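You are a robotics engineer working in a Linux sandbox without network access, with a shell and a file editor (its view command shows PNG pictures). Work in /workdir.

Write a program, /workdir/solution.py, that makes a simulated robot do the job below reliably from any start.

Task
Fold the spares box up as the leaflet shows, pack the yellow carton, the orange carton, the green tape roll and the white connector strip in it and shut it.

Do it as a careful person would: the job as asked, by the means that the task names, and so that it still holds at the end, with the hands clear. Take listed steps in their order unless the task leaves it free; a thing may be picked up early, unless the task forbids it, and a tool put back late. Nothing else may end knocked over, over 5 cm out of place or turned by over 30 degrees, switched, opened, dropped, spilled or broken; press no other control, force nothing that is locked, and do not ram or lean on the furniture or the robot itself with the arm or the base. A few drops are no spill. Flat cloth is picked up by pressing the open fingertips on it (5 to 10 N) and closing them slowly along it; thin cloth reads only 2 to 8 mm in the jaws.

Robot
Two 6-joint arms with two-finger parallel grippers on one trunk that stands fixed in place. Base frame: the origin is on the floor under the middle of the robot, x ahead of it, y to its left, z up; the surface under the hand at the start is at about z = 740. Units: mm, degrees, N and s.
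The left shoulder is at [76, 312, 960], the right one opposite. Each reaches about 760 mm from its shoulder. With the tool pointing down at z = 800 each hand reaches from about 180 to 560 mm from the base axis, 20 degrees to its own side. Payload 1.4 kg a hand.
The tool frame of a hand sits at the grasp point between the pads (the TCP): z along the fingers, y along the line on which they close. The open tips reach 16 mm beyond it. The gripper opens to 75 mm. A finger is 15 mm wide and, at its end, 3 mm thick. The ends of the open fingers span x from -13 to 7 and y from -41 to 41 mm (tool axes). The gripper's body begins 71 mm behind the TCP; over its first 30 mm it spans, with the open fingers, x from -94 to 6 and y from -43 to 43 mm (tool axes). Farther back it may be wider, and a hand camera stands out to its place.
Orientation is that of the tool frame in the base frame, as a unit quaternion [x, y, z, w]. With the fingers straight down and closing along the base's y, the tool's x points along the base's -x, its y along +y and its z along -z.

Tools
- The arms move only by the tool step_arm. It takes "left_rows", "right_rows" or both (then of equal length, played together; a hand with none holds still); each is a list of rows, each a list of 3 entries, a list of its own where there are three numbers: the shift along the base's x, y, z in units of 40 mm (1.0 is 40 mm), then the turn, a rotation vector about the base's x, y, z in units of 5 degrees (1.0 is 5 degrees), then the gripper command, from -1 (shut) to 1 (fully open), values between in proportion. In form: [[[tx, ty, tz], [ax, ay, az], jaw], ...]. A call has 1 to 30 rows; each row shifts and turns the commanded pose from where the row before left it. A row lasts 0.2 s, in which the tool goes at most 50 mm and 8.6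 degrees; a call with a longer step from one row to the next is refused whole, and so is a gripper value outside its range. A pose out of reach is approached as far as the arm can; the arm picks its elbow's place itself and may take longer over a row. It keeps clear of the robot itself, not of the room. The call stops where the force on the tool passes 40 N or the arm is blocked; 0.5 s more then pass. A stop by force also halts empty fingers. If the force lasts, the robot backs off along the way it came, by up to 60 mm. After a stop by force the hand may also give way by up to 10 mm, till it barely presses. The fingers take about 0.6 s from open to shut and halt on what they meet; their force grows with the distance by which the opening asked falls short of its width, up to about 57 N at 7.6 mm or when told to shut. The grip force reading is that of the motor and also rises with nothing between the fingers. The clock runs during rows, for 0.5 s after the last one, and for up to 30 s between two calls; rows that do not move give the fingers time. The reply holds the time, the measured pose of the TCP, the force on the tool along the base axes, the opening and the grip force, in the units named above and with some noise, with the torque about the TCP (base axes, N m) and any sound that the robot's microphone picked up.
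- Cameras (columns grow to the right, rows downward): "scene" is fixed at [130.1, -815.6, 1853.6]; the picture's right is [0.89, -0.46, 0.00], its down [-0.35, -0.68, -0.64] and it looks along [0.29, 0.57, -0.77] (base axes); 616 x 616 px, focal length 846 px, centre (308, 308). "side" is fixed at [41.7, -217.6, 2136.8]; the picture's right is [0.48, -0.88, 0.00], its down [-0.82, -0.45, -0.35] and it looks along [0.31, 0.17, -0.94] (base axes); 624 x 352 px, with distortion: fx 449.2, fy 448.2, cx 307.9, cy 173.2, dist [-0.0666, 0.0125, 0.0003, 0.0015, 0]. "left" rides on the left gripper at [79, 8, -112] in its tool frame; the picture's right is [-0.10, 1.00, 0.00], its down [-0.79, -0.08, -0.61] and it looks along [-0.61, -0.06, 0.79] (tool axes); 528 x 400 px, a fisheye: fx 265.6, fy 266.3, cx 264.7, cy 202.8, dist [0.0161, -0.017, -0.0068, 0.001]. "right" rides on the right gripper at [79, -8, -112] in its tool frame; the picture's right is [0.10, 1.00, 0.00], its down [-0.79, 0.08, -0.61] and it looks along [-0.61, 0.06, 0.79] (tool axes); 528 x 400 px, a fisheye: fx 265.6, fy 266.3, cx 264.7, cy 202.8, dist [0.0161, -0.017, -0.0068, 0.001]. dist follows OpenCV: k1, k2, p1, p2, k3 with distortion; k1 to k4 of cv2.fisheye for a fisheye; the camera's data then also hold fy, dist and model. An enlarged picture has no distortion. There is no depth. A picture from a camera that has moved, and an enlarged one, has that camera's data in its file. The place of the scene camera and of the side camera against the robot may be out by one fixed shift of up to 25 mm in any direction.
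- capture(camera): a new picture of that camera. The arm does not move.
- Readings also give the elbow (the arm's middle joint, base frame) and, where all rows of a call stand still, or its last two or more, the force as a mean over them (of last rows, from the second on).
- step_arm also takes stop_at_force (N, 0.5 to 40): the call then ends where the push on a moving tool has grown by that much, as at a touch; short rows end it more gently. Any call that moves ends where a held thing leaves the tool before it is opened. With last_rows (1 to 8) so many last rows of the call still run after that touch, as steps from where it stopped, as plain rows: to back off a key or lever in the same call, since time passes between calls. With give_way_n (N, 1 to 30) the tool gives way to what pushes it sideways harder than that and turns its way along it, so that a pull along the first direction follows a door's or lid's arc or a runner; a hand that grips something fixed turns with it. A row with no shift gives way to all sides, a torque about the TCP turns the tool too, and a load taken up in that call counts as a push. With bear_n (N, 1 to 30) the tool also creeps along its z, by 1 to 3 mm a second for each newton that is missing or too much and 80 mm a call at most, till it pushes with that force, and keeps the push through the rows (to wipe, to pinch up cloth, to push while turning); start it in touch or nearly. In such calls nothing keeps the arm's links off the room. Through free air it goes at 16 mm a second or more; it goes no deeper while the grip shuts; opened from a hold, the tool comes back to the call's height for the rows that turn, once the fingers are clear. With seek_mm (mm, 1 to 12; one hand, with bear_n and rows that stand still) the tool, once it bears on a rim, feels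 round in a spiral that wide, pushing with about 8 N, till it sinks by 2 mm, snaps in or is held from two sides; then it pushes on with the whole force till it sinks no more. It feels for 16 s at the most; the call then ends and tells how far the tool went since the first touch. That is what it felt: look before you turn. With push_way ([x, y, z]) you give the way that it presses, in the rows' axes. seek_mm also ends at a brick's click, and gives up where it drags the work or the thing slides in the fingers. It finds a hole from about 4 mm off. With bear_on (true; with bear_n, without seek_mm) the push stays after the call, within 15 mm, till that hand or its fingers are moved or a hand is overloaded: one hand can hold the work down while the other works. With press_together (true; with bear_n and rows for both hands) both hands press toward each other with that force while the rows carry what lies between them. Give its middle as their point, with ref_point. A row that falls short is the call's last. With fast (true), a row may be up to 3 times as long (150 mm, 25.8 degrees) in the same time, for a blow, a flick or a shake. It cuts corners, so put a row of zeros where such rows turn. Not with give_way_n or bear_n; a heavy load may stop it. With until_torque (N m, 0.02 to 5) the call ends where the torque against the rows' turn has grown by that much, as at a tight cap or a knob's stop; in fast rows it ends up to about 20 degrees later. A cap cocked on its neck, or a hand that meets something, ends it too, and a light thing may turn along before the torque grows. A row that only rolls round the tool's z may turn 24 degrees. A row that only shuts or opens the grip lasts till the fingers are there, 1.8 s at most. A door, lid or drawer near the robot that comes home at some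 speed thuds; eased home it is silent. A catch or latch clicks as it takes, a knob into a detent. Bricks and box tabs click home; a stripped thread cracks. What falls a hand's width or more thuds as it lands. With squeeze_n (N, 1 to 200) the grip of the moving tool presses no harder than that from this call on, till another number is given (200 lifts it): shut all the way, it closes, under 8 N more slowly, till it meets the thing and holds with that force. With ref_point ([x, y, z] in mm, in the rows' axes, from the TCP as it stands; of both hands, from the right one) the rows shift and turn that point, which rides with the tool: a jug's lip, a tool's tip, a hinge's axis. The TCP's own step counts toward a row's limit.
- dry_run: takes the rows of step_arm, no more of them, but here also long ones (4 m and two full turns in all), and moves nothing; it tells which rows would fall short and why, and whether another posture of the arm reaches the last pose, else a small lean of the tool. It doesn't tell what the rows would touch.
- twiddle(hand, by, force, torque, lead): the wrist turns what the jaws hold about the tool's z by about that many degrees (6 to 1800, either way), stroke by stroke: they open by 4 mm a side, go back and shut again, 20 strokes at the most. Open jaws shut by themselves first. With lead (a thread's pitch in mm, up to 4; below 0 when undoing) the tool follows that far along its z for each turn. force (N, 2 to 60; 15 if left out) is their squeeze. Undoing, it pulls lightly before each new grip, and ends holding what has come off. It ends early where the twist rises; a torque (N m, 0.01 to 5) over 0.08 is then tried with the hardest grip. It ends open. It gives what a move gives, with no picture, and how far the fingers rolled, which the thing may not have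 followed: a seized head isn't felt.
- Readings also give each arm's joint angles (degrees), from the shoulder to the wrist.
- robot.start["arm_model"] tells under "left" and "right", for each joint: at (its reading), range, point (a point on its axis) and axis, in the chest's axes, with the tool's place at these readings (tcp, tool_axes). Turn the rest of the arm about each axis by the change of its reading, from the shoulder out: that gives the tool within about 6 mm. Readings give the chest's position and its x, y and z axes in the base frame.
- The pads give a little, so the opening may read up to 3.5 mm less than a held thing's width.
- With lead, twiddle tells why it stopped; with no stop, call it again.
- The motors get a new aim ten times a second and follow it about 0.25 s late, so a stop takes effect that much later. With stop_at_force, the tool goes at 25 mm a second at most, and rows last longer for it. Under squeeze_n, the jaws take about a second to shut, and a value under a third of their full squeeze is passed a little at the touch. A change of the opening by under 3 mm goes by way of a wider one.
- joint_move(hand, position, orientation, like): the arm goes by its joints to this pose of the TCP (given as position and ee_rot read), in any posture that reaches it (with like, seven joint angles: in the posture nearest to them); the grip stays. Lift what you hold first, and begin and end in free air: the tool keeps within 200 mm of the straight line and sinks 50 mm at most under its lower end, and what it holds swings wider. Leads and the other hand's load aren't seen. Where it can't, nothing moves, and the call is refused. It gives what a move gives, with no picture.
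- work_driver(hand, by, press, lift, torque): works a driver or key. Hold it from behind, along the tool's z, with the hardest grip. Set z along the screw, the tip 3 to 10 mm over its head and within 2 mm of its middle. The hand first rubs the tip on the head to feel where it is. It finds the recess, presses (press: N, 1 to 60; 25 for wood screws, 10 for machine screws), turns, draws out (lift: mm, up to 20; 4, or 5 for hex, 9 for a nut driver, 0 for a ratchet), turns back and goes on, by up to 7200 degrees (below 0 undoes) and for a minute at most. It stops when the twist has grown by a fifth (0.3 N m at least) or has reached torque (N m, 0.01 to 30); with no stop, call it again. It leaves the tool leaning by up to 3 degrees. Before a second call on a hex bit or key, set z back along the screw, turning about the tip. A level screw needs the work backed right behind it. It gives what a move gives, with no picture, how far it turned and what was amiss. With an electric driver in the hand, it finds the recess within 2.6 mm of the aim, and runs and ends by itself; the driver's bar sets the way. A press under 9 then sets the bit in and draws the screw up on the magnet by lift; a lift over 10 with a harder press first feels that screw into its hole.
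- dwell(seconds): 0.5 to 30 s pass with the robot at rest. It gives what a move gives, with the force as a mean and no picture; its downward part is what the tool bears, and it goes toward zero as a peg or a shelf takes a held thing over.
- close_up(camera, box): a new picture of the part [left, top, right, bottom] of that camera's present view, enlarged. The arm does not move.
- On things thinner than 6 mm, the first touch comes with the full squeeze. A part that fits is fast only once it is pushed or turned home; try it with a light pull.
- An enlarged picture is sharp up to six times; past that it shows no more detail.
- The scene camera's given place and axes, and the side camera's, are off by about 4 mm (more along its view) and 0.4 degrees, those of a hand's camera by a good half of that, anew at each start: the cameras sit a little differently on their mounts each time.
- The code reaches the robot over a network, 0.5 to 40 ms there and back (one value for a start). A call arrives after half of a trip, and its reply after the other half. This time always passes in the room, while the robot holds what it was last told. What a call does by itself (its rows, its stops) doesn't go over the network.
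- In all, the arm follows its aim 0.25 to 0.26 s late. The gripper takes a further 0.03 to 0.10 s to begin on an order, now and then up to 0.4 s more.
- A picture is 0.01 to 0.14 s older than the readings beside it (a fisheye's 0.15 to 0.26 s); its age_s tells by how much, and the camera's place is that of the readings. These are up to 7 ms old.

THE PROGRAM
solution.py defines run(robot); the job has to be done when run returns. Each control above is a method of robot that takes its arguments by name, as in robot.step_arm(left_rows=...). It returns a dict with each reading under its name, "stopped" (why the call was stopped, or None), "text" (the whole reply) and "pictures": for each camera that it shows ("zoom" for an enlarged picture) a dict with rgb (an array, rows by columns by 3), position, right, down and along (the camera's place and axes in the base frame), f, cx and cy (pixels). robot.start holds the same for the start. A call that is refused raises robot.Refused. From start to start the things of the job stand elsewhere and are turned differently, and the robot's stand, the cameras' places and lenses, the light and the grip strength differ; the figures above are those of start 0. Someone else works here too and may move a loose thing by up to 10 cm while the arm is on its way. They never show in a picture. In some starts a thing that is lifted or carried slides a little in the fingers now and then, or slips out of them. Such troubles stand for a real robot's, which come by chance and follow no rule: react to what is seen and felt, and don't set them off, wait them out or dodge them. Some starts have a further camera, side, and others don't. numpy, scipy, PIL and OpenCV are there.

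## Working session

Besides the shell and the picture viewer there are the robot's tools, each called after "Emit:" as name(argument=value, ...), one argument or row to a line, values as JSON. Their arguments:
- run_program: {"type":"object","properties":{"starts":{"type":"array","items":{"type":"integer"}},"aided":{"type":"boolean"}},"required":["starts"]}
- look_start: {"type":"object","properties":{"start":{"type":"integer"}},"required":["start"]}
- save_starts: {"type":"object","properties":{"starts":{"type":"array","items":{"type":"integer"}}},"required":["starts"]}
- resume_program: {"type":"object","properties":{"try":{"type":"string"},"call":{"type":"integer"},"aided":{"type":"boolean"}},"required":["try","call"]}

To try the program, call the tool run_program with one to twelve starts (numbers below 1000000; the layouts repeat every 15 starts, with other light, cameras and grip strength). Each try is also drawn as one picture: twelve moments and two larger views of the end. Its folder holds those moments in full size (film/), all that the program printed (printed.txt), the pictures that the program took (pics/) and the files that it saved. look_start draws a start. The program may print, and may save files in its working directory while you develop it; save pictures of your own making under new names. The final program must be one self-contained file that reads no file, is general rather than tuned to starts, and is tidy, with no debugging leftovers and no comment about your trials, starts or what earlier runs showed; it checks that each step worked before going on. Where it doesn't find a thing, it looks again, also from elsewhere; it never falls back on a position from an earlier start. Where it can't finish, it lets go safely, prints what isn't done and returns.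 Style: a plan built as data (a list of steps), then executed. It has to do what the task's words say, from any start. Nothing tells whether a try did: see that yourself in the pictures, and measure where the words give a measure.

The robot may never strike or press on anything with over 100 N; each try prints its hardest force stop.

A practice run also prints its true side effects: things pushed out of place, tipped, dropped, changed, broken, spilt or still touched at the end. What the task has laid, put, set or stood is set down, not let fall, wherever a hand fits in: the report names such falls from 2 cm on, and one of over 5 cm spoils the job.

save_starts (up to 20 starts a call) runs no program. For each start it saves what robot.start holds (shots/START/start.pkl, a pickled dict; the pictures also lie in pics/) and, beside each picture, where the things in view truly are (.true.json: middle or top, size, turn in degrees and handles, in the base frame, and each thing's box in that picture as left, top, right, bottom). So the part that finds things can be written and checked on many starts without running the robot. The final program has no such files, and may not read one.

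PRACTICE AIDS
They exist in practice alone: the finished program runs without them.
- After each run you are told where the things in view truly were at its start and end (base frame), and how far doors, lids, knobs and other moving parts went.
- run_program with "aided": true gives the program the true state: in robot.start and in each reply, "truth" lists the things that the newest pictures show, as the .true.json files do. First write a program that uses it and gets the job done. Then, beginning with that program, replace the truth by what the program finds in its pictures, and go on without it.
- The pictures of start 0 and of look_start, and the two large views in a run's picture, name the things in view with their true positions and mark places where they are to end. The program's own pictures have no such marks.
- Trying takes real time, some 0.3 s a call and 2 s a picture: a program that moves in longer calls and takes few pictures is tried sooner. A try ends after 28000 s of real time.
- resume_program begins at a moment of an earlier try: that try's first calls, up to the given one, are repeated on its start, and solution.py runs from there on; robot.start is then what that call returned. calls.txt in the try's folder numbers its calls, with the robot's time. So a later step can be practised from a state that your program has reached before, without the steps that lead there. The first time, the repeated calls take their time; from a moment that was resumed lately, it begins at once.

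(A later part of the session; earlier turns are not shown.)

```bash
cd /workdir && cat src/40_vision.py src/50_motion.py
```

```text
# ---------------------------------------------------------------- pictures

class View:
    """A hand camera's picture with the colour maps that the fits work on."""

    def __init__(self, picture, hand, motors, way):
        self.hand, self.motors, self.way = hand, motors.copy(), way.copy()
        self.focal = np.array([picture['f'], picture['fy']])
        self.centre = np.array([picture['cx'], picture['cy']])
        self.lens = np.array([*picture['dist'][::-1], 1.0])
        chain = forward(hand, motors)
        axes = np.array([picture['right'], picture['down'], picture['along']], float).T
        self.mount = chain.rot.T @ axes, chain.rot.T @ (picture['position'] - chain.tip)
        self.rot, self.eye = axes, np.array(picture['position'], float)

        rgb = picture['rgb'].astype('f4')
        red, green, blue = cv2.split(cv2.GaussianBlur(rgb, (0, 0), 0.7) + 2)
        self.light = green
        self.warm, self.blue = np.log(red / green), np.log(blue / green)
        self.card = (abs(self.warm - 0.23) < 0.14) & (abs(self.blue + 0.38) < 0.19)
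        self.mat = (abs(self.warm + 0.2) < 0.13) & (abs(self.blue + 0.2) < 0.13)
        self.brown = 2.5 * red - 1.5 * green
        grey = (abs(self.warm - 0.02) < 0.09) & (self.blue > -0.16) | (green < 14)
        grey = cv2.morphologyEx(grey.astype('u1'), cv2.MORPH_OPEN, np.ones((7, 7), 'u1'))
        self.clear = (cv2.dilate(grey, np.ones((9, 9), 'u1')) == 0).astype('f4')

    def project(self, points):
        x, y, z = np.moveaxis((points - self.eye) @ self.rot, -1, 0)
        across = np.hypot(x, y) + 1e-9
        angle = np.minimum(np.arctan2(across, z), 1.5)
        scale = angle * np.polyval(self.lens, angle * angle) / across
        return np.stack([x * scale, y * scale], -1) * self.focal + self.centre

    @staticmethod
    def sample(image, pixels):
        pixels = pixels.astype('f4')
        return cv2.remap(image.astype('f4', copy=False), pixels, None, cv2.INTER_LINEAR)

    def edge_strength(self, pixels, normals, reach):
        """How much each half-pixel step along each normal looks like the end of a card face."""
        steps = np.arange(-reach - 3, reach + 3.1, 0.5)
        line = pixels[:, None] + normals[:, None] * steps[:, None]
        brown, card, clear = (self.sample(m, line) for m in (self.brown, self.card, self.clear))
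        drop = (brown[:, 4:-8] - brown[:, 8:-4]) / (abs(brown[:, 1:-11]) + 25)
        return np.maximum(drop, 0) * card[:, 1:-11] * (clear[:, 12:] > 0.99)


Outline = namedtuple('Outline', 'panel points pixels normals')


class Belief:
    """Kalman estimate of the blank's place and folds and of the errors of both arms."""

    PLACE, LIFT, ANGLES = slice(0, 3), slice(3, 6), slice(6, 6 + len(PANELS))
    # Rows: joint zero, passing joint error, joint play, sag per N m, camera mount.
    ARM_MEAN = [[0] * 6, [0] * 6, [0.17, 0.12, 0.03, 0.5, 0.45, 0.95],
                [0, 0, 0, 0.9, 0.2, 0.1], [0, 0, 1, 0, 0, 0]]
    ARM_SPREAD = [[0.8, 1.5, 1.5, 2, 2, 2.5], [0.1, 0.15, 0.15, 0.35, 0.35, 0.4],
                  [0.06, 0.06, 0.04, 0.2, 0.15, 0.25], [0.01, 0.08, 0.12, 0.4, 0.3, 0.2],
                  [1.5, 1.5, 2.5, 0.3, 0.3, 0.3]]
    FIRST = {'left': ANGLES.stop, 'right': ANGLES.stop + 30}

    def __init__(self):
        mean, spread = np.ravel(self.ARM_MEAN), np.ravel(self.ARM_SPREAD)
        self.x = np.r_[np.zeros(self.ANGLES.stop), mean, mean]
        self.cov = np.diag(np.r_[15, 15, 4, 0.2, 0.1, 0.1, [0.3] * len(PANELS), spread, spread] ** 2)
        self.seen_at = {hand: np.zeros(6) for hand in SIDE}
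        self.heeded = np.ones(len(PANELS), bool)

    @property
    def place(self):
        return self.x[self.PLACE].copy()

    @property
    def angles(self):
        return self.x[self.ANGLES].copy()

    def angle(self, name):
        return self.x[self.ANGLES][CREASES[name]].sum()

    def doubt(self, name):
        return math.sqrt(np.diag(self.cov)[self.ANGLES][NUMBER[name]])

    def frames(self):
        return panel_frames(self.place, self.angles, self.x[self.LIFT])

    def _reset(self, index, value, spread):
        self.x[index] = value
        self.cov[index, :] = self.cov[:, index] = 0
        self.cov[index, index] = spread ** 2

    def expect_place(self, place, spread):
        for index, scale in enumerate((1, 1, 0.35)):
            self._reset(index, place[index], spread * scale)
        for index, small in zip(range(3, 6), (0.3, 0.2, 0.2)):
            self._reset(index, 0, small)

    def expect_angle(self, name, angle, spread):
        for number in CREASES[name]:
            self._reset(self.ANGLES.start + number, angle / len(CREASES[name]), spread)

    def _arm(self, hand):
        return self.x[self.FIRST[hand]:][:30].reshape(5, 6)

    @staticmethod
    def _weight(chain):
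        return joint_torques(chain, chain.tip + chain.rot @ (-35, 0, -146), -10 * UP)

    def joint_error(self, hand, chain, way):
        """True joint angles less the motors' readings."""
        zero, passing, play, sag, _ = self._arm(hand)
        return zero + passing - play * way + sag * self._weight(chain)

    def aim(self, view):
        """Give the view its true camera pose."""
        error = self.joint_error(view.hand, forward(view.hand, view.motors), view.way)
        chain = forward(view.hand, view.motors + error)
        mount = self._arm(view.hand)[4]
        view.rot = chain.rot @ turn(mount[3:]) @ view.mount[0]
        view.eye = chain.tip + chain.rot @ (view.mount[1] + mount[:3])
        return chain

    def forget_posture(self, view):
        """The passing joint errors fade as the arm moves on."""
        keep = math.exp(-abs(view.motors - self.seen_at[view.hand]).max() / 25 - 0.05)
        self.seen_at[view.hand] = view.motors
        index = self.FIRST[view.hand] + np.arange(6, 12)
        self.x[index] *= keep
        self.cov[index, :] *= keep
        self.cov[:, index] *= keep
        self.cov[index, index] += (1 - keep ** 2) * np.square(self.ARM_SPREAD[1])

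    def outline(self, view):
        """The edge points that should show as the end of a bright card face."""
        rots, shifts = frames = self.frames()
        rot = rots[EDGE_PANEL]
        points = np.einsum('nij,nj->ni', rot[:, :, :2], EDGES[:, 1:3]) + shifts[EDGE_PANEL]
        along = np.einsum('nij,nj->ni', rot[:, :, :2], EDGES[:, 3:5])
        outward = np.cross(along, rot[:, :, 2])
        face = rot[:, :, 2] * np.sign(((view.eye - points) * rot[:, :, 2]).sum(1))[:, None]
        points = points + face * CARD / 2
        pixels, ahead, beyond, behind = view.project(
            np.array([points, points + along, points + outward, points - face * CARD]))
        normals = (ahead - pixels)[:, ::-1] * (1, -1)
        normals /= np.linalg.norm(normals, axis=1)[:, None] + 1e-9
        breadth = ((beyond - pixels) * normals).sum(1)
        normals *= np.sign(breadth)[:, None]
        cut = ((behind - pixels) * normals).sum(1)
        hidden, backed = cast_rays(frames, view.eye, points - outward, EDGE_PANEL)
        shown = (~hidden & (~backed | (cut > 0.8)) & (abs(breadth) > 0.12) & self.heeded[EDGE_PANEL]
                 & (view.sample(view.clear, pixels[None])[0] > 0.5))
        return Outline(EDGE_PANEL[shown], points[shown], pixels[shown], normals[shown])

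    def _slopes(self, view, chain, outline):
        """How far each outline point moves along its normal for a unit of each unknown."""
        moved = view.project(outline.points + 0.1 * np.eye(3)[:, None])
        pull = ((moved - outline.pixels) * outline.normals).sum(2).T / 0.1

        def about(axes, points):
            axes = np.asarray(axes) * RAD
            return np.cross(outline.points, pull) @ axes.T + pull @ np.cross(points, axes).T

        rots, shifts = self.frames()
        slopes = np.zeros((len(pull), len(self.x)))
        slopes[:, [0, 1, 3]] = pull
        slopes[:, [4, 5, 2]] = about(np.eye(3), shifts[0])
        axes = [rot @ crease_axis(panel) for rot, panel in zip(rots, PANELS.values())]
        creases = shifts + [rot[:, :2] @ panel.crease for rot, panel in zip(rots, PANELS.values())]
        slopes[:, self.ANGLES] = about(axes, creases) * CARRIED[outline.panel]
        slopes[:, self.ANGLES.start] = 0
        joints = about(chain.axes, chain.points)
        first = self.FIRST[view.hand]
        slopes[:, first:first + 30] = -np.hstack(
            [joints, joints, -joints * view.way, joints * self._weight(chain),
             pull @ chain.rot, about(chain.rot.T, view.eye)])
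        return slopes

    def _search(self, view, prior, reach=45):
        """Move to the best of many random guesses, so that the fit starts near the truth."""
        chain, outline = self.aim(view), self.outline(view)
        if len(outline.panel) < 20:
            return
        root = np.linalg.cholesky(self.cov)
        left, size, right = np.linalg.svd(self._slopes(view, chain, outline) @ root, False)
        modes = max(1, int((size > 0.8 * math.sqrt(len(left))).sum()))
        shapes, right = (left * size)[:, :modes], right[:modes]
        start = right @ np.linalg.solve(root, self.x - prior)
        strength = np.minimum(view.edge_strength(outline.pixels, outline.normals, reach) / 0.2, 1)
        random, rows = np.random.default_rng(0), np.arange(len(left))
        best = np.zeros((1, modes))
        for scatter, blur in ((1.3, 13), (0.6, 9), (0.3, 7), (0.15, 5), (0.07, 3)):
            near = ndimage.uniform_filter1d(ndimage.maximum_filter1d(strength ** 2, blur), blur)
            guesses = best[random.integers(len(best), size=1200)]
            guesses = np.vstack([best, guesses + scatter * random.normal(size=guesses.shape)])
            columns = np.clip(np.rint(2 * (guesses @ shapes.T + reach)), 0, 4 * reach).astype(int)
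            score = near[rows, columns].sum(1) - 0.7 * ((guesses + start) ** 2).sum(1)
            best = guesses[np.argsort(-score)[:25]]
        self.x = self.x + root @ right.T @ best[0]

    def _refine(self, view, prior):
        """Fit to the nearest edges; gives the information matrix after the picture."""
        known = total = np.linalg.inv(self.cov)
        for reach in (8, 5, 3, 2):
            chain, outline = self.aim(view), self.outline(view)
            if len(outline.panel) < 20:
                break
            strength = view.edge_strength(outline.pixels, outline.normals, reach)
            steps, rows = np.arange(-reach, reach + 0.1, 0.5), np.arange(len(strength))
            peak = (strength * np.exp(-0.5 * (steps / reach) ** 2))[:, 1:-1].argmax(1) + 1
            before, top, after = (strength[rows, peak + k] for k in (-1, 0, 1))
            offset = steps[peak] + np.clip((after - before) / (2 * top - before - after + 1e-6), -1, 1) / 4
            slopes, offset = self._slopes(view, chain, outline)[top > 0.08], offset[top > 0.08]
            change = np.zeros(len(self.x))
            for scale in np.geomspace(reach, max(0.8, reach / 4), 5):
                weight = (1 + ((offset - slopes @ change) / scale) ** 2) ** -2 / (2 * max(scale, 1)) ** 2
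                total = known + slopes.T * weight @ slopes
                change = np.linalg.solve(total, slopes.T * weight @ offset - known @ (self.x - prior))
            self.x = self.x + change
        return total

    def support(self, view):
        """For each panel, how many of its edge points are found, and how many should be."""
        self.aim(view)
        outline = self.outline(view)
        if not len(outline.panel):
            return np.zeros((2, len(PANELS)))
        found = view.edge_strength(outline.pixels, outline.normals, 1).max(1) > 0.09
        return np.array([np.bincount(outline.panel, w, len(PANELS)) for w in (found, None)])

    def _misfit(self, view):
        """How many pixels show the mat where card should be, or card where none should be."""
        drawn = np.zeros(view.card.shape, 'u1')
        for rim in rim_points(self.frames()):
            cv2.fillPoly(drawn, [np.rint(view.project(rim)).astype('i4')], 1)
        return np.count_nonzero(np.where(drawn, view.mat, view.card))

    def _score(self, view):
        found, due = self.support(view).sum(1)
        return found - 0.35 * due

    def _fit(self, view, prior):
        """The better of two searches, each refined."""
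        fits = []
        for _ in range(2):
            self._search(view, prior)
            information = self._refine(view, prior)
            fits.append((self._score(view), self.x.copy(), information))
            _, best, information = max(fits, key=lambda fit: fit[0])
            self.x = best.copy()
        return information

    def _scan(self, view, name, expected):
        """Try a fold at all the angles that it can have."""
        scores = {}
        for angle in np.arange(-6, 200 if name == 'inner wall' else 136, 2.0):
            self.expect_angle(name, angle, 4)
            scores[angle] = (self._score(view) - 0.004 * self._misfit(view)
                             - 0.05 * abs(angle - expected))
        self.expect_angle(name, max(scores, key=scores.get), 4)

    def update(self, view, loose=()):
        """Take a picture in, with the loose folds at any angle. False if it doesn't match."""
        self.forget_posture(view)
        before, cov = self.x.copy(), self.cov.copy()
        prior = before.copy()
        if loose:
            expected = {name: self.angle(name) for name in loose}
            self.heeded = ~CARRIED[:, [CREASES[name][0] for name in loose]].any(1)
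            self._fit(view, prior)
            self.heeded[:] = True
            for name in list(loose) * min(2, len(loose)):
                self._scan(view, name, expected[name])
                prior[self.ANGLES][CREASES[name]] = self.angles[CREASES[name]]
        information = self._fit(view, prior)
        found, due = self.support(view).sum(1)
        matched = found >= 30 and found >= 0.5 * due
        if matched:
            cov = np.linalg.inv(information)
            self.cov = (cov + cov.T) / 2
        else:
            self.x, self.cov = before, cov
        self.aim(view)
        return matched

# ---------------------------------------------------------------- moving the arms

# A true fingertip pose with the jaws' gap, the force to press with, and where along the
# closing line that force acts.
Pose = namedtuple('Pose', 'tip rot gap force lever', defaults=(np.zeros(3), 0.0))
AIM_LOW, AIM_HIGH = JOINT_LOW + (0.5, 0.5, 16, 0.5, 0.5, 0.5), JOINT_HIGH - 0.5
LEAST_JAW_STEP = 3.05


def between(first, second, part):
    rot = turn(rotvec(second.rot @ first.rot.T) * part) @ first.rot
    return Pose(*(a + (b - a) * part for a, b in zip(first, second)))._replace(rot=rot)


def placed(pose, place):
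    """A pose of the box frame in the base frame."""
    rot = rz(place[2])
    return Pose(rot @ pose.tip + (place[0], place[1], TABLE), rot @ pose.rot, pose.gap,
                rot @ pose.force, pose.lever)


def bearing(hand, point):
    """Direction in which a point lies from the arm's first joint."""
    return atan(point[1] - 300 * SIDE[hand], point[0] - 60)


def raised(hand, pose, height):
    """The pose at least so high over the table, leaning out as far as the arm needs."""
    tip = np.array([*pose.tip[:2], max(pose.tip[2], TABLE + height)])
    axis = rz(bearing(hand, tip))[:, 1]
    for lean in sorted(range(-60, 41, 4), key=abs):
        rot = turn(axis * lean) @ pose.rot
        q, margin = inverse(hand, tip, rot)
        if margin > 5 and shelf_clearance(arm_balls(hand, q, pose.gap)) > 8:
            return Pose(tip, rot, pose.gap)
    raise Failed(f'the {hand} hand cannot rise over {tip.round()}')


class Arm:
    """Drives one soft arm along true poses, making up for its errors and its friction."""

    def __init__(self, cell, hand, reply):
        self.cell, self.hand = cell, hand
        self.way = np.zeros(6)
        self.read(reply)
        self.restart(self.gap)

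    def read(self, reply):
        rounded = np.delete(reply[f'{self.hand}_joint angles'], 2)
        rot = forward(self.hand, rounded).rot
        self.motors = inverse(self.hand, reply[f'{self.hand}_position'] + rot @ TIP, rot)[0]
        self.gap = reply[f'{self.hand}_finger_gap']

    def restart(self, gap):
        """After a stop the robot aims at the pose that it has got to."""
        self.aim, self.last_turn = self.motors.copy(), self.motors.copy()
        self.trim, self.asked_gap = np.zeros(6), gap
        self.goal = self.pose()._replace(gap=gap)

    def joints(self):
        chain = forward(self.hand, self.motors)
        return self.motors + self.cell.belief.joint_error(self.hand, chain, self.way)

    def pose(self):
        return Pose(*forward(self.hand, self.joints())[:2], self.gap)

    def balls(self):
        return arm_balls(self.hand, self.joints(), self.gap)

    def _aim_for(self, pose):
        """Motor aim that brings the hand to the pose, coming from the pose before."""
        q, margin = inverse(self.hand, pose.tip, pose.rot)
        if margin < -1:
            raise Failed(f'{pose.tip.round()} is out of the {self.hand} hand\'s reach')
        chain, error = forward(self.hand, q), self.cell.belief.joint_error
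        step = q - error(self.hand, chain, 0) - self.last_turn
        step[abs(step) < 0.12] = 0
        self.trim *= np.exp(-abs(step) / 3) * (step * self.way >= 0)
        self.way = np.where(step != 0, np.sign(step), self.way)
        self.last_turn += step
        load = joint_torques(chain, pose.tip + pose.rot[:, 1] * pose.lever, pose.force)
        return (q - error(self.hand, chain, self.way) + self.way * JOINT_FRICTION + self.trim
                + load / JOINT_STIFFNESS)

    def _play(self, aims, options):
        """Send (motor aim, gap) pairs as rows. Gives how many were done before any stop."""
        rows, reached, before = [], [], self.aim
        for number, (aim, gap) in enumerate(aims + aims[-1:]):
            aim = np.clip(aim, AIM_LOW, AIM_HIGH)
            if abs(gap - self.asked_gap) > LEAST_JAW_STEP or gap in (0, JAW_OPEN):
                self.asked_gap = gap
            start, end = forward(self.hand, before), forward(self.hand, aim)
            count = 1 + int(max(length(end.tip - start.tip) / 44,
                                length(rotvec(end.rot @ start.rot.T)) / 8))
            for q in np.linspace(before, aim, count + 1)[1:]:
                end = forward(self.hand, q)
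                shift = end.tip - start.tip - (end.rot - start.rot) @ TIP
                rows.append([(shift / 40).tolist(), (rotvec(end.rot @ start.rot.T) / 5).tolist(),
                             float(np.clip(2 * self.asked_gap / JAW_OPEN - 1, -1, 1))])
                reached.append((q, self.asked_gap, min(number, len(aims) - 1)))
                start = end
            before = aim
        for first in range(0, len(rows), 30):
            self.aim = reached[first:first + 30][-1][0]
            reply = self.cell.call('step_arm', **{f'{self.hand}_rows': rows[first:first + 30]},
                                   **options)
            if reply['stopped']:
                row = re.search(r'row (\d+)', reply['stopped'])
                _, gap, done = reached[first:first + (int(row[1]) if row else 30)][-1]
                self.restart(gap)
                return done
        return len(aims)

    def _steps(self, poses, speed, spin):
        """The way from the present goal through the poses, one pose for each row."""
        steps = []
        for start, pose in zip((self.goal, *poses), poses):
            seconds = max(length(pose.tip - start.tip) / speed,
                          length(rotvec(pose.rot @ start.rot.T)) / spin,
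                          length(pose.force - start.force) / 25)
            count = max(1, math.ceil(seconds / 0.2 - 1e-6))
            steps += [between(start, pose, i / count) for i in range(1, count)] + [pose]
        return steps

    def move(self, *poses, speed=120, spin=30, jolts=0, **options):
        """Go through the poses on straight lines, going on after so many stops at most.

        The robot takes a wrist that bends far within one call for a blocked arm, so the load
        is raised over several calls. Gives False if the robot stopped short of the last pose.
        """
        while poses and jolts >= 0:
            poses = self._steps(poses, speed, spin)
            bends = [np.cross(pose.force, pose.rot[:, 2]) for pose in (self.goal, *poses)]
            count = next((i for i in range(1, len(poses)) if length(bends[i + 1] - bends[0]) > 5),
                         len(poses))
            aims = [(self._aim_for(pose), pose.gap) for pose in poses[:count]]
            self.goal = poses[count - 1]
            done = self._play(aims, options)
            jolts -= done < count
            poses = poses[done:]
        return not poses

    def work(self, *poses, **options):
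        """Move in touch with something, where a short jolt may stop the robot."""
        if not self.move(*poses, jolts=3, **options):
            raise Failed(f'the {self.hand} hand met too much force')

    def settle(self, tolerance=1.2):
        """Creep onto the goal in free air."""
        for _ in range(3):
            if length(self.pose().tip - self.goal.tip) < tolerance:
                return
            miss = inverse(self.hand, self.goal.tip, self.goal.rot)[0] - self.joints()
            miss[abs(miss) < (0.08, 0.08, 0.1, 0.15, 0.2, 0.5)] = 0
            aim, way = self.aim, self.way
            self._aim_for(self.goal)
            self.way = np.where(miss != 0, np.sign(miss), way)
            self.trim = np.zeros(6)
            plain = self._aim_for(self.goal)
            self.trim = np.where(self.way == way, aim + miss - plain, -0.15 * self.way * JOINT_FRICTION)
            self._play([(plain + self.trim, self.goal.gap)] * 2, {})

    def route(self, pose, height):
        """Poses that lead over everything on the table to the given one."""
        start, end = raised(self.hand, self.goal, height), raised(self.hand, pose, height)
        for stops in ([start, end], [start, self.rest_pose(), end]):
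            path, clear = [start], True
            for first, second in zip(stops, stops[1:]):
                q0, q1 = (inverse(self.hand, p.tip, p.rot)[0] for p in (first, second))
                for q in np.linspace(q0, q1, 2 + int(abs(q1 - q0).max() / 6))[1:]:
                    path.append(raised(self.hand, Pose(*forward(self.hand, q)[:2], pose.gap), height))
                    clear = clear and self.cell.room_for(self.hand, path[-1])
            if clear:
                return path + [pose]
        raise Failed(f'no clear way for the {self.hand} hand')

    def travel(self, pose, height=0):
        path = self.route(pose, max(height, self.cell.safe_height()))
        if not self.move(*path, speed=200, spin=38):
            raise Failed(f'the {self.hand} hand was stopped on its way')

    def rest_pose(self):
        return Pose(np.array([300.0, 340 * SIDE[self.hand], 950]), DOWN, self.goal.gap)

    def park(self):
        if length(self.goal.tip - self.rest_pose().tip) > 5:
            self.travel(self.rest_pose())
```

```bash
cd /workdir && cat src/60_cell.py src/70_folds.py src/80_steps.py
```

```text
# ---------------------------------------------------------------- the workplace

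# A leg is a run of poses in the box frame, the options to move with, and a pause after it.
# A way is one manner of doing something with one hand; its first pose lies in free air.
Leg = namedtuple('Leg', 'poses options pause', defaults=({}, 0))
Way = namedtuple('Way', 'merit legs touches')
Choice = namedtuple('Choice', 'hand way hold')
SETTLE = -1
HOLD_FORCE = 14


class Cell:
    """The robot with all that it knows of the table."""

    def __init__(self, robot):
        self.robot = robot
        self.belief = Belief()
        self.arms = {hand: Arm(self, hand, robot.start) for hand in SIDE}
        self.obstacles = np.array([[2000.0, 0, 0, 1]])
        self.holder = None
        self.clicks = 0

    def call(self, name, **arguments):
        reply = getattr(self.robot, name)(**arguments)
        self.clicks += 'click' in reply['text']
        if 'left_position' in reply:
            for arm in self.arms.values():
                arm.read(reply)
        return reply

    # ------------------------------------------------------------ looking

    def picture(self, hand):
        picture = self.call('capture', camera=hand)['pictures'][hand]
        return View(picture, hand, self.arms[hand].motors, self.arms[hand].way)

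    def look(self, hand, loose=()):
        """Whether the blank, and each loose panel, is found from where the hand is."""
        view = self.picture(hand)
        if not self.belief.update(view, loose):
            return False
        found, due = self.belief.support(view) @ CARRIED
        return all(found[NUMBER[name]] >= max(6, 0.5 * due[NUMBER[name]]) for name in loose)

    def viewpoints(self, hand, point):
        """Poses from which the hand's camera sees the point, the nearest first."""
        rot = self.arms[hand].goal.rot
        now = wrap(atan(-rot[1, 0], -rot[0, 0]) - bearing(hand, point))
        for roll in (np.clip(now, -100, 100), 0, 75, -75):
            pose = Pose(point, rz(bearing(hand, point) + roll) @ DOWN, JAW_OPEN)
            with contextlib.suppress(Failed):
                pose = raised(hand, pose, self.safe_height() + 10)
                self.arms[hand].route(pose, self.safe_height())
                yield pose

    def inspect(self, hand, *loose):
        """Find the box anew after it was handled, and the angles of the named panels."""
        rims = rim_points(self.belief.frames())
        point = rims[NUMBER[loose[0] if loose else 'base']].mean(0)
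        for pose in self.viewpoints(hand, point):
            self.arms[hand].travel(pose)
            self.belief.expect_place(self.belief.place, 8)
            if self.look(hand, loose):
                return
        raise Failed('the box is not to be seen')

    # ------------------------------------------------------------ room to move

    def safe_height(self):
        return max(np.vstack(rim_points(self.belief.frames()))[:, 2].max() - TABLE, 35) + 40

    def room_for(self, hand, pose):
        balls = arm_balls(hand, inverse(hand, pose.tip, pose.rot)[0], pose.gap)
        return shelf_clearance(balls) > 3 and clearance(balls, self.arms[OTHER[hand]].balls()) > 10

    def fits(self, place):
        return 370 < place[0] < 480 and -300 < place[1] < -250 and abs(place[2]) < 20

    def _sweep(self, hand, poses, frames, touches, need):
        """Least margin of the arm in the poses and the balls that it fills; None if too tight."""
        postures, least = [], 30
        for pose in poses:
            q, margin = inverse(hand, pose.tip, pose.rot)
            least = min(least, margin)
            if least < need:
                return None
            postures.append((q, pose.gap))
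        balls = np.vstack([arm_balls(hand, *posture) for posture in postures])
        body = balls[balls[:, 3] > FINGER_BALLS[0, 3]]
        raised_balls = balls[balls[:, 2] > TABLE + 18]
        others = [name not in touches for name in PANELS]
        least = min(least, shelf_clearance(balls), clearance(balls, self.obstacles),
                    (body[:, 2] - body[:, 3]).min() - TABLE,
                    panel_clearance(frames, body)[others].min() + 4,
                    panel_clearance(frames, raised_balls)[others].min() * 2 + need)
        return (least, balls) if least >= need else None

    def _holds(self, hand, place):
        """Poses in which shut fingers pin down a panel that lies flat."""
        rots, _ = self.belief.frames()
        spots = {'lid': (190, 245), 'base': (0,), 'front wall': (-110,), 'inner wall': (-160,)}
        for (lean, aside), name, roll in itertools.product(
                ((15, 0), (30, 0), (15, 25), (30, 25), (42, 0), (42, 20), (55, 0)), spots,
                (0, 85, -85)):
            for v in spots[name] if rots[NUMBER[name]][2, 2] > cos(5) else ():
                tip = np.array([*place[:2], TABLE + CARD + 2]) + rz(place[2])[:, 1] * v
                yield Pose(tip, rz(bearing(hand, tip)) @ ry(-lean) @ rx(-aside * SIDE[hand])
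                           @ rz(roll) @ DOWN, 0)

    def _best(self, ways, place, held, need):
        """The best choice of hand, way and hold with the box at that place, or None."""
        frames, found = panel_frames(place, self.belief.angles), []
        for hand, way in itertools.product(SIDE, ways):
            ends = way.legs[0].poses[:1] + [leg.poses[-1] for leg in way.legs]
            sweep = self._sweep(hand, (placed(pose, place) for pose in ends), frames,
                                way.touches, need)
            if sweep:
                found.append((way.merit + sweep[0] - 20 * (hand == self.holder), hand, way, sweep[1]))
        for _, hand, way, balls in sorted(found, key=lambda entry: -entry[0])[:4]:
            if not held:
                return Choice(hand, way, None)
            other = self.arms[OTHER[hand]]
            if self.holder == other.hand and clearance(balls, other.balls()) > 25:
                return Choice(hand, way, other.goal)
            for hold in self._holds(other.hand, place):
                sweep = self._sweep(other.hand, [hold], frames, (), need + 4)
                if sweep and clearance(balls, sweep[1]) > 30 + need:
                    return Choice(hand, way, hold)
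        return None

    # ------------------------------------------------------------ acting on the box

    def hold(self, hand, pose):
        arm = self.arms[hand]
        arm.travel(pose._replace(tip=pose.tip + 12 * UP))
        arm.work(pose, pose._replace(force=-HOLD_FORCE * UP), speed=15)
        self.holder = hand

    def let_go(self):
        if self.holder:
            arm, self.holder = self.arms[self.holder], None
            light = arm.goal._replace(force=np.zeros(3))
            arm.work(light, light._replace(tip=light.tip + 25 * UP), speed=40)
            arm.park()

    def approach(self, choice):
        """Bring the hands into place. False if the box turns out to be elsewhere."""
        arm, other = self.arms[choice.hand], self.arms[OTHER[choice.hand]]
        place = self.belief.place
        if choice.hold is not other.goal:
            if self.holder or choice.hold:
                self.arms[OTHER[self.holder or other.hand]].park()
            self.let_go()
            if choice.hold:
                self.hold(other.hand, choice.hold)
            else:
                other.park()
        arm.travel(placed(choice.way.legs[0].poses[0], place))
        self.belief.expect_place(place, 5)
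        if not self.look(arm.hand):
            self.inspect(arm.hand)
            return False
        return length((self.belief.place - place) * (1, 1, 3)) < 20

    def follow(self, hand, legs, place):
        arm = self.arms[hand]
        for leg in legs:
            arm.work(*(placed(pose, place) for pose in leg.poses), **leg.options)
            if leg.pause == SETTLE:
                arm.settle()
            elif leg.pause:
                self.call('dwell', seconds=leg.pause)

    def perform(self, ways, held=False):
        """Do one of the ways, first moving the box if none is open. Gives the choice made."""
        for _ in range(6):
            choice = self._best(ways, self.belief.place, held, 5)
            if choice is None:
                self._make_room(ways, held)
            elif self.approach(choice):
                self.follow(choice.hand, choice.way.legs, self.belief.place)
                return choice
        raise Failed('the box does not come within reach')

    def _make_room(self, ways, held):
        """Slide the box to the nearest place at which one of the ways is open."""
        start = self.belief.place
        steps = np.array(list(itertools.product(range(-160, 101, 20), range(-150, 151, 25),
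                                                range(-48, 49, 8))))
        for step in sorted(steps, key=lambda step: length(step * (1, 1, 2.5))):
            goal = start + step
            if self.fits(goal) and self._best(ways, goal, held, 10):
                choice = self._best(slide_ways(self.belief, goal), start, False, 4)
                if choice:
                    if self.approach(choice):
                        self.follow(choice.hand, choice.way.legs, self.belief.place)
                        self.belief.expect_place(goal, 8)
                        self.inspect(choice.hand, *choice.way.touches[:1])
                    return
        raise Failed('there is no place for the box from which the step can be done')


# ---------------------------------------------------------------- ways to fold

SIZE = {'side': 48.0, 'wing': 40.5, 'flap': 39.0, 'wall': 45.3}
PRESS = 19
CREEP = 12  # seconds for which a fold is held so that it sets
FULL = {'squeeze_n': 200}
TOP = 135


def springs_back_to(angle):
    return 0.62 * angle - 4


class Site:
    """Frame on the table under a crease: x outward across it, y along it, z up."""

    def __init__(self, name, facing, along=0):
        panel = PANELS[name]
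        self.axes = rz(atan(*panel.outward[::-1]))
        self.origin = np.array([*panel.crease, 0]) + self.axes[:, 1] * along
        self.facing = facing

    def pose(self, out, up, tilt, gap, shift=0, press=0, at=0):
        """The hand with its jaws across the crease and its top leaning outward by tilt.

        The point (out, up) lies on the line of the fingertips, shift outward of their middle;
        the hand presses down on the point of that line that lies at outward of their middle.
        """
        rot = self.axes @ ry(tilt) @ rz(-90 * self.facing) @ DOWN
        tip = self.origin + self.axes @ [out, 0, up] - rot[:, 1] * self.facing * shift
        return Pose(tip, rot, gap, -press * UP, at * self.facing)

    def pinning(self, pin, roll, gap, press=PRESS, up=2):
        """The inner fingertip stands so far inside the crease and the hand rolls inward on it."""
        return self.pose(-pin, up, -roll, gap, -gap / 2, press, -gap / 2)


def lift_edge(site, size, roll):
    """Pinch a flat panel between its edge and its crease and roll it up.

    The outer fingertip stays on the table until the inner one has slid to the crease.
    """
    def beyond(out, up, tilt, gap=JAW_OPEN, press=0):
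        return site.pose(size + out, up, tilt, gap, gap / 2, press)

    gaps = np.arange(size + 3, JAW_OPEN - 2.5, 3.2)[::-1]
    slide = [beyond(np.interp(gap, (62, JAW_OPEN), (-4, 5)), -1, atan(CARD, gap), gap, 13)
             for gap in gaps]
    pinch = [beyond(-4, -1, tilt, size + 1, press) for tilt, press in ((3, 15), (2, 17), (0.5, PRESS))]
    pinch += [site.pinning(0, angle, size - 2) for angle in (2, 5, 8, *range(12, roll, 5), roll)]
    opening = [site.pinning(0, roll, size + more, 6) for more in range(-2, 15, 4)]
    return [Leg([beyond(5, 16, 4), beyond(5, 4, 4)], {}, SETTLE),
            Leg([beyond(5, -1, 3.5), beyond(5, -1, 2.5, press=13)] + slide, {'speed': 12, **FULL}),
            Leg([pose._replace(gap=size - 12) for pose in pinch], {'squeeze_n': 16}, CREEP / 2),
            Leg(opening + [site.pinning(0, roll * 0.8, size + 14, 0, 45)])]


def pull_over(site, size, roll, angle):
    """Pin the card inside the crease and draw a raised panel on with the other finger.

    A low panel is only rolled higher, with its edge caught on the finger; a steep one slides
    up the finger and is bent past upright. Gives the legs and the angle that they reach.
    """
    pin = min(size + 8, JAW_OPEN - 6 - size * cos(angle))
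    depth = size * sin(angle)
    rolls = np.linspace(0, roll, 8)
    slopes = [math.asin(min(1, (depth + pin * sin(r)) / size)) / RAD for r in rolls]
    draw = [site.pinning(pin, r, pin * cos(r) + size * cos(slope) - 2)
            for r, slope in zip(rolls, slopes)]
    draw = [pose._replace(gap=pose.gap - 8 * (angle < 40)) for pose in draw]
    legs = [Leg([site.pinning(pin, 3, JAW_OPEN, 0, up) for up in (depth + 14, 8)], {}, SETTLE),
            Leg([site.pinning(pin, 0, JAW_OPEN, press) for press in (0, PRESS)], {'speed': 15}),
            Leg(draw[:1] * 4 + draw, {'squeeze_n': 20}, CREEP / 2)]
    reached = roll + slopes[-1]
    if slopes[-1] > 42:
        bend = [site.pinning(pin, roll, pin * cos(roll) + size * cos(slope))
                for slope in np.linspace(min(90, slopes[-1] + 15), 90, 5)]
        for reached in np.linspace(90 + roll, TOP, 8)[1:]:
            out, _, up = ry(-reached) @ [pin * sin(roll), 0, -CARD / 2] + (pin, 0, -CARD / 2)
            bend.append(site.pinning(pin, atan(up, out), math.hypot(out, up)))
        legs[2:] = [legs[2]._replace(pause=0), Leg(bend, FULL, CREEP)]
    gaps = np.linspace(legs[-1].poses[-1].gap, JAW_OPEN, 8)
    opening = [site.pinning(pin, r, gap, 7) for r, gap in zip(np.linspace(roll, 18, 8), gaps)]
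    return legs + [Leg(opening + [site.pinning(pin, 15, JAW_OPEN, 0, size + 5)])], reached


def raise_ways(name, angle):
    """Ways to bring a side, wing, flap or the inner wall further up."""
    size, ways = SIZE[name.split()[-1]], []
    spread = 18 if 'wing' in name or 'wall' in name else 45
    carried = [other for other in PANELS if _hangs_on(other, name)]
    for facing, along, roll in itertools.product((1, -1), (0, spread, -spread), (26, 32, 40)):
        site = Site(name, facing, along)
        legs = lift_edge(site, size, roll) if angle < 8 else pull_over(site, size, roll, angle)[0]
        ways.append(Way(-2 * abs(roll - (40 if angle < 25 else 32)) - abs(along) / 10, legs, carried))
    return ways


def ear_ways(belief, name):
    """Ways to take an ear between the pads and turn it about its crease."""
    panel, ways = PANELS[name], []
    side, angle = panel.parent, belief.angle(name)
    upward = np.array([np.sign(panel.crease[0]), 0, 0])
    outward = np.array([*panel.outward, 0.0])

    def at(fold, lean, gap, height=24, skew=0):
        angles = belief.angles
        angles[[NUMBER[side], NUMBER[name]]] = lean, fold
        rots, shifts = panel_frames((0, 0, 0), angles)
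        rot, shift = rots[NUMBER[name]], shifts[NUMBER[name]] - TABLE * UP
        point = (np.array([PANELS[side].crease[0], panel.crease[1], 0]) + upward * height
                 + outward * (32 + 8 * facing))
        axes = np.array([outward * facing, np.cross(outward * facing, upward), -upward]).T
        return Pose(rot @ point + shift, rot @ turn(crease_axis(panel) * skew) @ axes, gap)

    rest = springs_back_to(TOP)
    for facing, skew, lean in itertools.product((1, -1), (0, 25), (82, 92)):
        first = angle + skew
        shut = [at(angle + skew * part, lean, 40 * (1 - part), 24, skew * (1 - part))
                for part in (0.25, 0.5, 0.75, 1, 1, 1)]
        ways.append(Way(-skew / 5 - lean / 2, [
            Leg([at(angle, lean, 40, height, skew) for height in (62, 24)], {'speed': 60}),
            Leg(shut + [at(fold, 88, 0) for fold in np.linspace(first, (first + TOP) / 2, 6)], FULL),
            Leg([at(fold, 88, 0) for fold in np.linspace((first + TOP) / 2, TOP + 4, 6)], {}, CREEP),
            Leg([at(fold, 88, 0) for fold in np.linspace(TOP, rest + 12, 5)]
                + [at(rest + 5, 86, gap) for gap in (8, 16, 30, 40)] + [at(rest + 5, lean, 40, 66)])],
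            [name, side]))
    return ways


def slide_ways(belief, goal):
    """Ways to slide the box to a place: by a standing side, or under a fingertip."""
    start, ways = belief.place, []
    step = np.r_[(rz(-start[2]) @ (goal - start))[:2], goal[2] - start[2]]

    def along_the_way(pose, part=1.0):
        pose = placed(pose, step * part)
        return pose._replace(tip=pose.tip - TABLE * UP)

    for name, facing, along in itertools.product(('left side', 'right side'), (1, -1), (0, 35, -35)):
        angle, site = belief.angle(name), Site(name, facing, along)
        for lean in (max(angle, 75), 90) if angle > 55 else ():
            def at(radius, gap):
                return site.pose(radius * cos(lean), radius * sin(lean) + 1.4, 90 - lean, gap)
            ways.append(Way(20 - abs(along) / 10 - abs(lean - angle) / 3, [
                Leg([at(64, 44), at(24, 44)], {'speed': 60}),
                Leg([at(24, gap) for gap in (30, 20, 10, 0, 0, 0)]
                    + [along_the_way(at(25, 0), part) for part in np.linspace(0, 1, 8)],
                    {'speed': 70, 'spin': 20, **FULL}),
                Leg([along_the_way(at(*values)) for values in ((25, 10), (25, 44), (64, 44))])],
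                [name]))
    return ways


# ---------------------------------------------------------------- the steps

def raise_panel(cell, name, least):
    """Fold a panel up until it stays at that angle or more."""
    for _ in range(10):
        angle = cell.belief.angle(name)
        if angle >= least:
            return
        hand = cell.perform(raise_ways(name, angle)).hand
        cell.belief.expect_angle(name, min(2.5 * angle + 12, 80), 10)
        cell.inspect(hand, name)
    raise Failed(f'the {name} does not stay up')


def fold_ear(cell, name, least):
    """Turn an ear in, while the other hand holds the blank, until it stays there."""
    for _ in range(4):
        if cell.belief.angle(name) >= least:
            return
        hand = cell.perform(ear_ways(cell.belief, name), held=True).hand
        side = PANELS[name].parent
        cell.belief.expect_angle(side, cell.belief.angle(side), 4)
        cell.belief.expect_angle(name, 80, 10)
        cell.inspect(hand, name)
    raise Failed(f'the {name} does not stay in')
```

```bash
cd /workdir && cat dev/wrap.py dev/mock.py dev/sheet.py dev/vt.py dev/build.py
```

```text
import sys,pickle,os,time
sys.path.insert(0,'/workdir/dev')
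import main
from main import *
np.set_printoptions(precision=1,suppress=True,linewidth=200)
LOG=[]; CK={}; TR={}; FRESH={}
short=lambda n:''.join(w[0] for w in n.split())
def note(r):
    if 'truth' in r:
        FRESH.clear(); FRESH.update({t['name'].replace('spares box ',''):t for t in r['truth']}); TR.update(FRESH)
_call=Cell.call
def call(s,name,**k):
    r=_call(s,name,**k); s.n=getattr(s,'n',0)+1; note(r); s.last=r if name!='capture' and name!='close_up' else None; s.last and s.last.pop('pictures',0); s.F={h:np.array(r.get(h+'_force',[0,0,0])) for h in SIDE}
    if name in('capture','close_up'): s.lastpic=r['pictures'].get(k['camera'])
    else:
        x=[l for l in r['text'].split('\n') if not l.startswith(('left_','right_','chest','time')) and 'joints allow' not in l and 'stops so far' not in l and 'stopped in' not in l]
        if x or r['stopped']: print('   !!',s.n,(r['stopped'] or '').replace('stopped in ','').replace(' hand)',')').split(';')[0].split('(the read')[0].replace('the force on the tool passed its limit at','force')[:70],x or '')
    return r
Cell.call=call
def draw(rgb,B,v,S=1):
    im=cv2.resize(rgb[...,::-1],None,fx=S,fy=S,interpolation=cv2.INTER_CUBIC); B.aim(v); o=B.outline(v)
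    if len(o.panel):
        f=v.edge_strength(o.pixels,o.normals,1).max(1)>.09
        for p,k in zip(o.pixels,f): cv2.circle(im,tuple(int(x) for x in ((p+.5)*S-.5)*16),20,(255,255,0) if k else (0,0,255),-1,cv2.LINE_AA,4)
    return im
_pic=Cell.picture
def picture(s,h):
    v=_pic(s,h); v.n=s.n; v.pic=s.lastpic; del s.lastpic
    if not MOCK: LOG.append(dict(n=s.n,pic=dict(v.pic,rgb=cv2.imencode('.png',v.pic['rgb'])[1]),hand=h,motors=v.motors,way=v.way,belief=pickle.dumps(s.belief),truth=dict(FRESH)))
    return v
Cell.picture=picture
_upd=Belief.update; MOCK=[]
def update(s,v,loose=()):
    if MOCK: return True
    ok=_upd(s,v,loose); LOG and LOG[-1].update(loose=loose)
    if hasattr(v,'n'):
        cv2.imwrite(f'v{v.n:04d}_{v.hand[0]}.jpg',draw(v.pic['rgb'],s,v)); s.sup=s.support(v).sum(1)
        if not ok: print('   NOFIT',v.n,s.sup)
    return ok
Belief.update=update
def ckpt(c,tag=''):
    r=c.robot; c.robot=None; CK[c.n]=pickle.dumps((c,TR)); c.robot=r; print('CK',c.n,tag)
def begin(robot,run=None,n=None):
    if run:
        old=pickle.load(open(f'/workdir/runs/{run}/ck.pkl','rb')); CK.update({k:v for k,v in old.items() if k<=n}); c,t=pickle.loads(old[n]); TR.update(t); c.robot=robot; c.belief.heeded=np.ones(15,bool); [a.__dict__.setdefault('asked_gap',a.goal.gap) for a in c.arms.values()]
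    else: c=Cell(robot); c.n=0
    robot.cell=c; note(robot.start); return c
def end(): pickle.dump(CK,open('ck.pkl','wb')); pickle.dump(LOG,open('log.pkl','wb'))
def state(c,t='',names=None):
    B=c.belief; b=FRESH.get('spares box')
    print(c.n,t,'%d,%d,%d'%tuple(B.place.round()),'/%d,%d,%d t%d'%(*b['centre'][:2],b['yaw'],b['tilt']) if b else '',' '.join('%s=%d/%s'%(short(n),round(B.angle(n)),'%d'%round(FRESH[n]['now']) if n in FRESH else '?') for n in (names or PANELS) if names or abs(B.angle(n))>3 or abs(FRESH.get(n,{}).get('now',0))>3),getattr(B,'sup',''))
def shot(c,tag,P=None,rad=170,cam='scene'):
    if MOCK: return
    import mot
    p=c.fixed[cam]; P=np.r_[c.belief.place[:2],770] if P is None else P
    r=c.call('close_up',camera=cam,box=[int(x) for x in mot.zbox(p,P,rad)]); cv2.imwrite(f'v{c.n:04d}_s{tag}.jpg',r['pictures']['zoom']['rgb'][...,::-1])
def load(run):
    L=pickle.load(open(f'/workdir/runs/{run}/log.pkl','rb'))
    for l in L: l['pic']['rgb']=cv2.imdecode(l['pic']['rgb'],1)
    return L
VERB=[0]
_follow=Cell.follow
def follow(s,h,legs,place):
    out=[]
    for leg in legs:
        _follow(s,h,[leg],place); a=s.arms[h]; d=(a.pose().tip-a.goal.tip)@rz(place[2])
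        if leg.pause!=SETTLE: out.append('g%.0f%s'%(a.gap,'(%d,%d,%d)'%tuple(d.round()) if VERB[0] else '')+''.join(' %s%.0f'%(short(n),FRESH[n]['now']) for n in getattr(s,'watch',[]) if n in FRESH))
        if VERB[0]>1: shot(s,'leg',a.goal.tip,VERB[0])
    print(s.n,' ',h[0],' | '.join(out))
Cell.follow=follow
_appr=Cell.approach
def approach(s,ch):
    s.watch=[n for n in ch.way.touches if n==ch.way.touches[0] or 'ear' not in n or VERB[0]]; r=_appr(s,ch); return r
Cell.approach=approach
_insp=Cell.inspect
def inspect(s,h,*loose): _insp(s,h,*loose); state(s,'seen',list(loose) or ['lid'])
Cell.inspect=inspect
_look=Cell.look
Cell.look=lambda s,h,loose=():(_look(s,h,loose) or bool(MOCK))
def init(c):
    b=TR['spares box']; c.belief.expect_place([*b['centre'][:2],b['yaw']],8); c.fixed={k:c.robot.start['pictures'][k] for k in ('scene','side')}
    for h in ('right','left'):
        a=c.arms[h]; p=c.belief.place
        for y,r in ((-40,50),(120,-50)) if h=='right' else ((260,-60),(230,10)):
            a.travel(raised(h,Pose(np.array([p[0]-40,p[1]+y,850]),rz(r)@DOWN,75),0)); c.look(h)
        a.park()
    state(c,'init')
import sys,os,json,glob,runpy; sys.path.insert(0,'/workdir/dev')
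import build; build.build()
import wrap as W
from wrap import *
W.MOCK.append(1)
class Mock:
    class Refused(Exception): pass
    def __init__(s,st):
        s.start=pickle.load(open(f'/workdir/shots/{st}/start.pkl','rb')); T={}
        for f in glob.glob(f'/workdir/shots/{st}/pics/*.true.json'):
            for t in json.load(open(f))['things']: T[t['name']]=t
        s.start['truth']=list(T.values())
    def step_arm(s,**k):
        r=dict(stopped=None,text='time')
        for h,a in s.cell.arms.items():
            q=inverse(h,a.goal.tip,a.goal.rot)[0]; q=q-s.cell.belief.joint_error(h,forward(h,q),a.way); c=forward(h,q)
            r.update({h+'_joint angles':np.insert(q,2,0),h+'_position':c.tip-c.rot@TIP,h+'_finger_gap':a.goal.gap or s.zero,h+'_force':[0,0,0],h+'_gripper_force':0})
        return r
    zero=50
    def dwell(s,**k): return s.step_arm()
    def capture(s,camera): return dict(s.step_arm(),pictures=s.start['pictures'])
os.makedirs('/tmp/mock',exist_ok=True); os.chdir('/tmp/mock')
runpy.run_path('/workdir/solution.py')['run'](Mock(int(sys.argv[1]))); print('MOCK OK')
import sys,glob,cv2,numpy as np,os
# sheet.py [run] [pattern] [cols] [size]
run=sys.argv[1] if len(sys.argv)>1 and sys.argv[1]!='-' else os.path.basename(sorted(glob.glob('/workdir/runs/*'))[-1])
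pat=sys.argv[2] if len(sys.argv)>2 else '*'; cols=int(sys.argv[3]) if len(sys.argv)>3 else 4; S=int(sys.argv[4]) if len(sys.argv)>4 else 400
fs=sorted(set(sum([glob.glob(f'/workdir/runs/{run}/v{p}.jpg') for p in pat.split(',')],[]))); ims=[cv2.imread(f) for f in fs]
H=max(int(S*i.shape[0]/i.shape[1]) for i in ims); cols=min(cols,len(fs))
W=np.zeros(((len(fs)+cols-1)//cols*H,cols*S,3),'u1')
for k,(f,i) in enumerate(zip(fs,ims)):
    i=cv2.resize(i,(S,int(S*i.shape[0]/i.shape[1])),interpolation=cv2.INTER_AREA); i=(255*(i/255.)**.75).astype('u1')
    cv2.putText(i,(f.split('/')[-2].split('start')[-1]+':' if '*' in run else '')+os.path.basename(f)[1:-4],(3,14),0,.45,(0,255,255),1); W[k//cols*H:k//cols*H+i.shape[0],k%cols*S:k%cols*S+S]=i
cv2.imwrite('/workdir/dev/a.png',W); print(len(fs),W.shape)
import sys,glob; sys.path.insert(0,'/workdir/dev')
import build; build.build()
from wrap import *
import wrap
for run in sys.argv[1:]:
  for l in load(run):
    B=pickle.loads(l['belief']); B.heeded=np.ones(15,bool); loose=l.get('loose') or [n for n in PANELS if B.doubt(n)>6]
    if not loose: continue
    v=View(l['pic'],l['hand'],l['motors'],l['way']); t=time.time(); ok=B.update(v,loose); sup=B.support(v)
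    print(run[:3],l['n'],ok,'%.1fs'%(time.time()-t),sup.sum(1),[(short(n),round(B.angle(n),1),l['truth'].get(n,{}).get('now'),*sup[:,NUMBER[n]].astype(int).tolist()) for n in loose].__repr__().replace('np.float64',''))
import glob
def build():
    s=''.join(open(f).read() for f in sorted(glob.glob('/workdir/src/*.py'))).rstrip()+'\n'
    open('/workdir/dev/main.py','w').write(s); return s
if __name__=='__main__': print(len(build().split('\n')),'lines')
```

```bash
cd /workdir && cat runs/050_start14/printed.txt | head -60; python3 dev/sheet.py 050_start14 '0*' 5 380; ls runs/050_start14; ls start0 start0/pics
```

```text
76   r g52 rs0 | g44 rs42 | g62 rs20
78 seen 447,-265,-14 /446,-265,-14 t0 rs=18/20 [149. 186.]
94   r g75 rs20 | g46 rs54 | g75 rs28
96 seen 437,-260,-16 /430,-259,-15 t0 rs=30/28 [218. 275.]
111   r g75 rs28 | g43 rs50 | g24 rs60 | g74 rs25
113 seen 416,-250,-17 /405,-248,-16 t0 rs=33/25 [184. 261.]
128   r g74 rs25 | g42 rs51 | g25 rs60 | g75 rs26
130 seen 395,-244,-17 /383,-241,-17 t0 rs=34/26 [176. 263.]
145   r g75 rs26 | g41 rs56 | g29 rs63 | g75 rs32
147 seen 374,-235,-18 /363,-232,-18 t0 rs=34/32 [187. 246.]
162   r g75 rs32 | g39 rs58 | g26 rs67 | g75 rs36
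164 seen 356,-227,-19 /344,-224,-19 t0 rs=39/36 [168. 230.]
179   r g75 rs36 | g31 rs101 | g24 rs107 | g75 rs63
181 seen 354,-225,-19 /344,-222,-19 t0 rs=64/63 [148. 223.]
196   r g75 rs63 | g38 rs115 | g35 rs118 | g75 rs69
198 seen 353,-224,-19 /343,-221,-19 t0 rs=70/69 [151. 227.]
213   r g75 rs69 | g42 rs113 | g38 rs114 | g75 rs69
215 seen 348,-221,-20 /338,-218,-20 t0 rs=70/69 [154. 225.]
230   r g75 rs69 | g42 rs115 | g39 rs117 | g75 rs70
232 seen 344,-220,-21 /334,-217,-21 t0 rs=70/70 [157. 237.]
Traceback (most recent call last):
  File "solution.py", line 8, in run
    raise_panel(c,'right side',74); main.CREEP=30
    ~~~~~~~~~~~^^^^^^^^^^^^^^^^^^^
  File "/workdir/dev/main.py", line 1142, in raise_panel
    raise Failed(f'the {name} does not stay up')
main.Failed: the right side does not stay up
20 (1148, 1900, 3)
calls.txt
ck.pkl
film
film.png
log.pkl
pics
printed.txt
solution.py
v0063_r.jpg
v0078_r.jpg
v0081_r.jpg
v0096_r.jpg
v0098_r.jpg
v0113_r.jpg
v0115_r.jpg
v0130_r.jpg
v0132_r.jpg
v0147_r.jpg
v0149_r.jpg
v0164_r.jpg
v0166_r.jpg
v0181_r.jpg
v0183_r.jpg
v0198_r.jpg
v0200_r.jpg
v0215_r.jpg
v0217_r.jpg
v0232_r.jpg
start0:
pics

start0/pics:
000_left.json
000_left.png
000_right.json
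000_right.png
000_scene.json
000_scene.png
000_side.json
000_side.png
```

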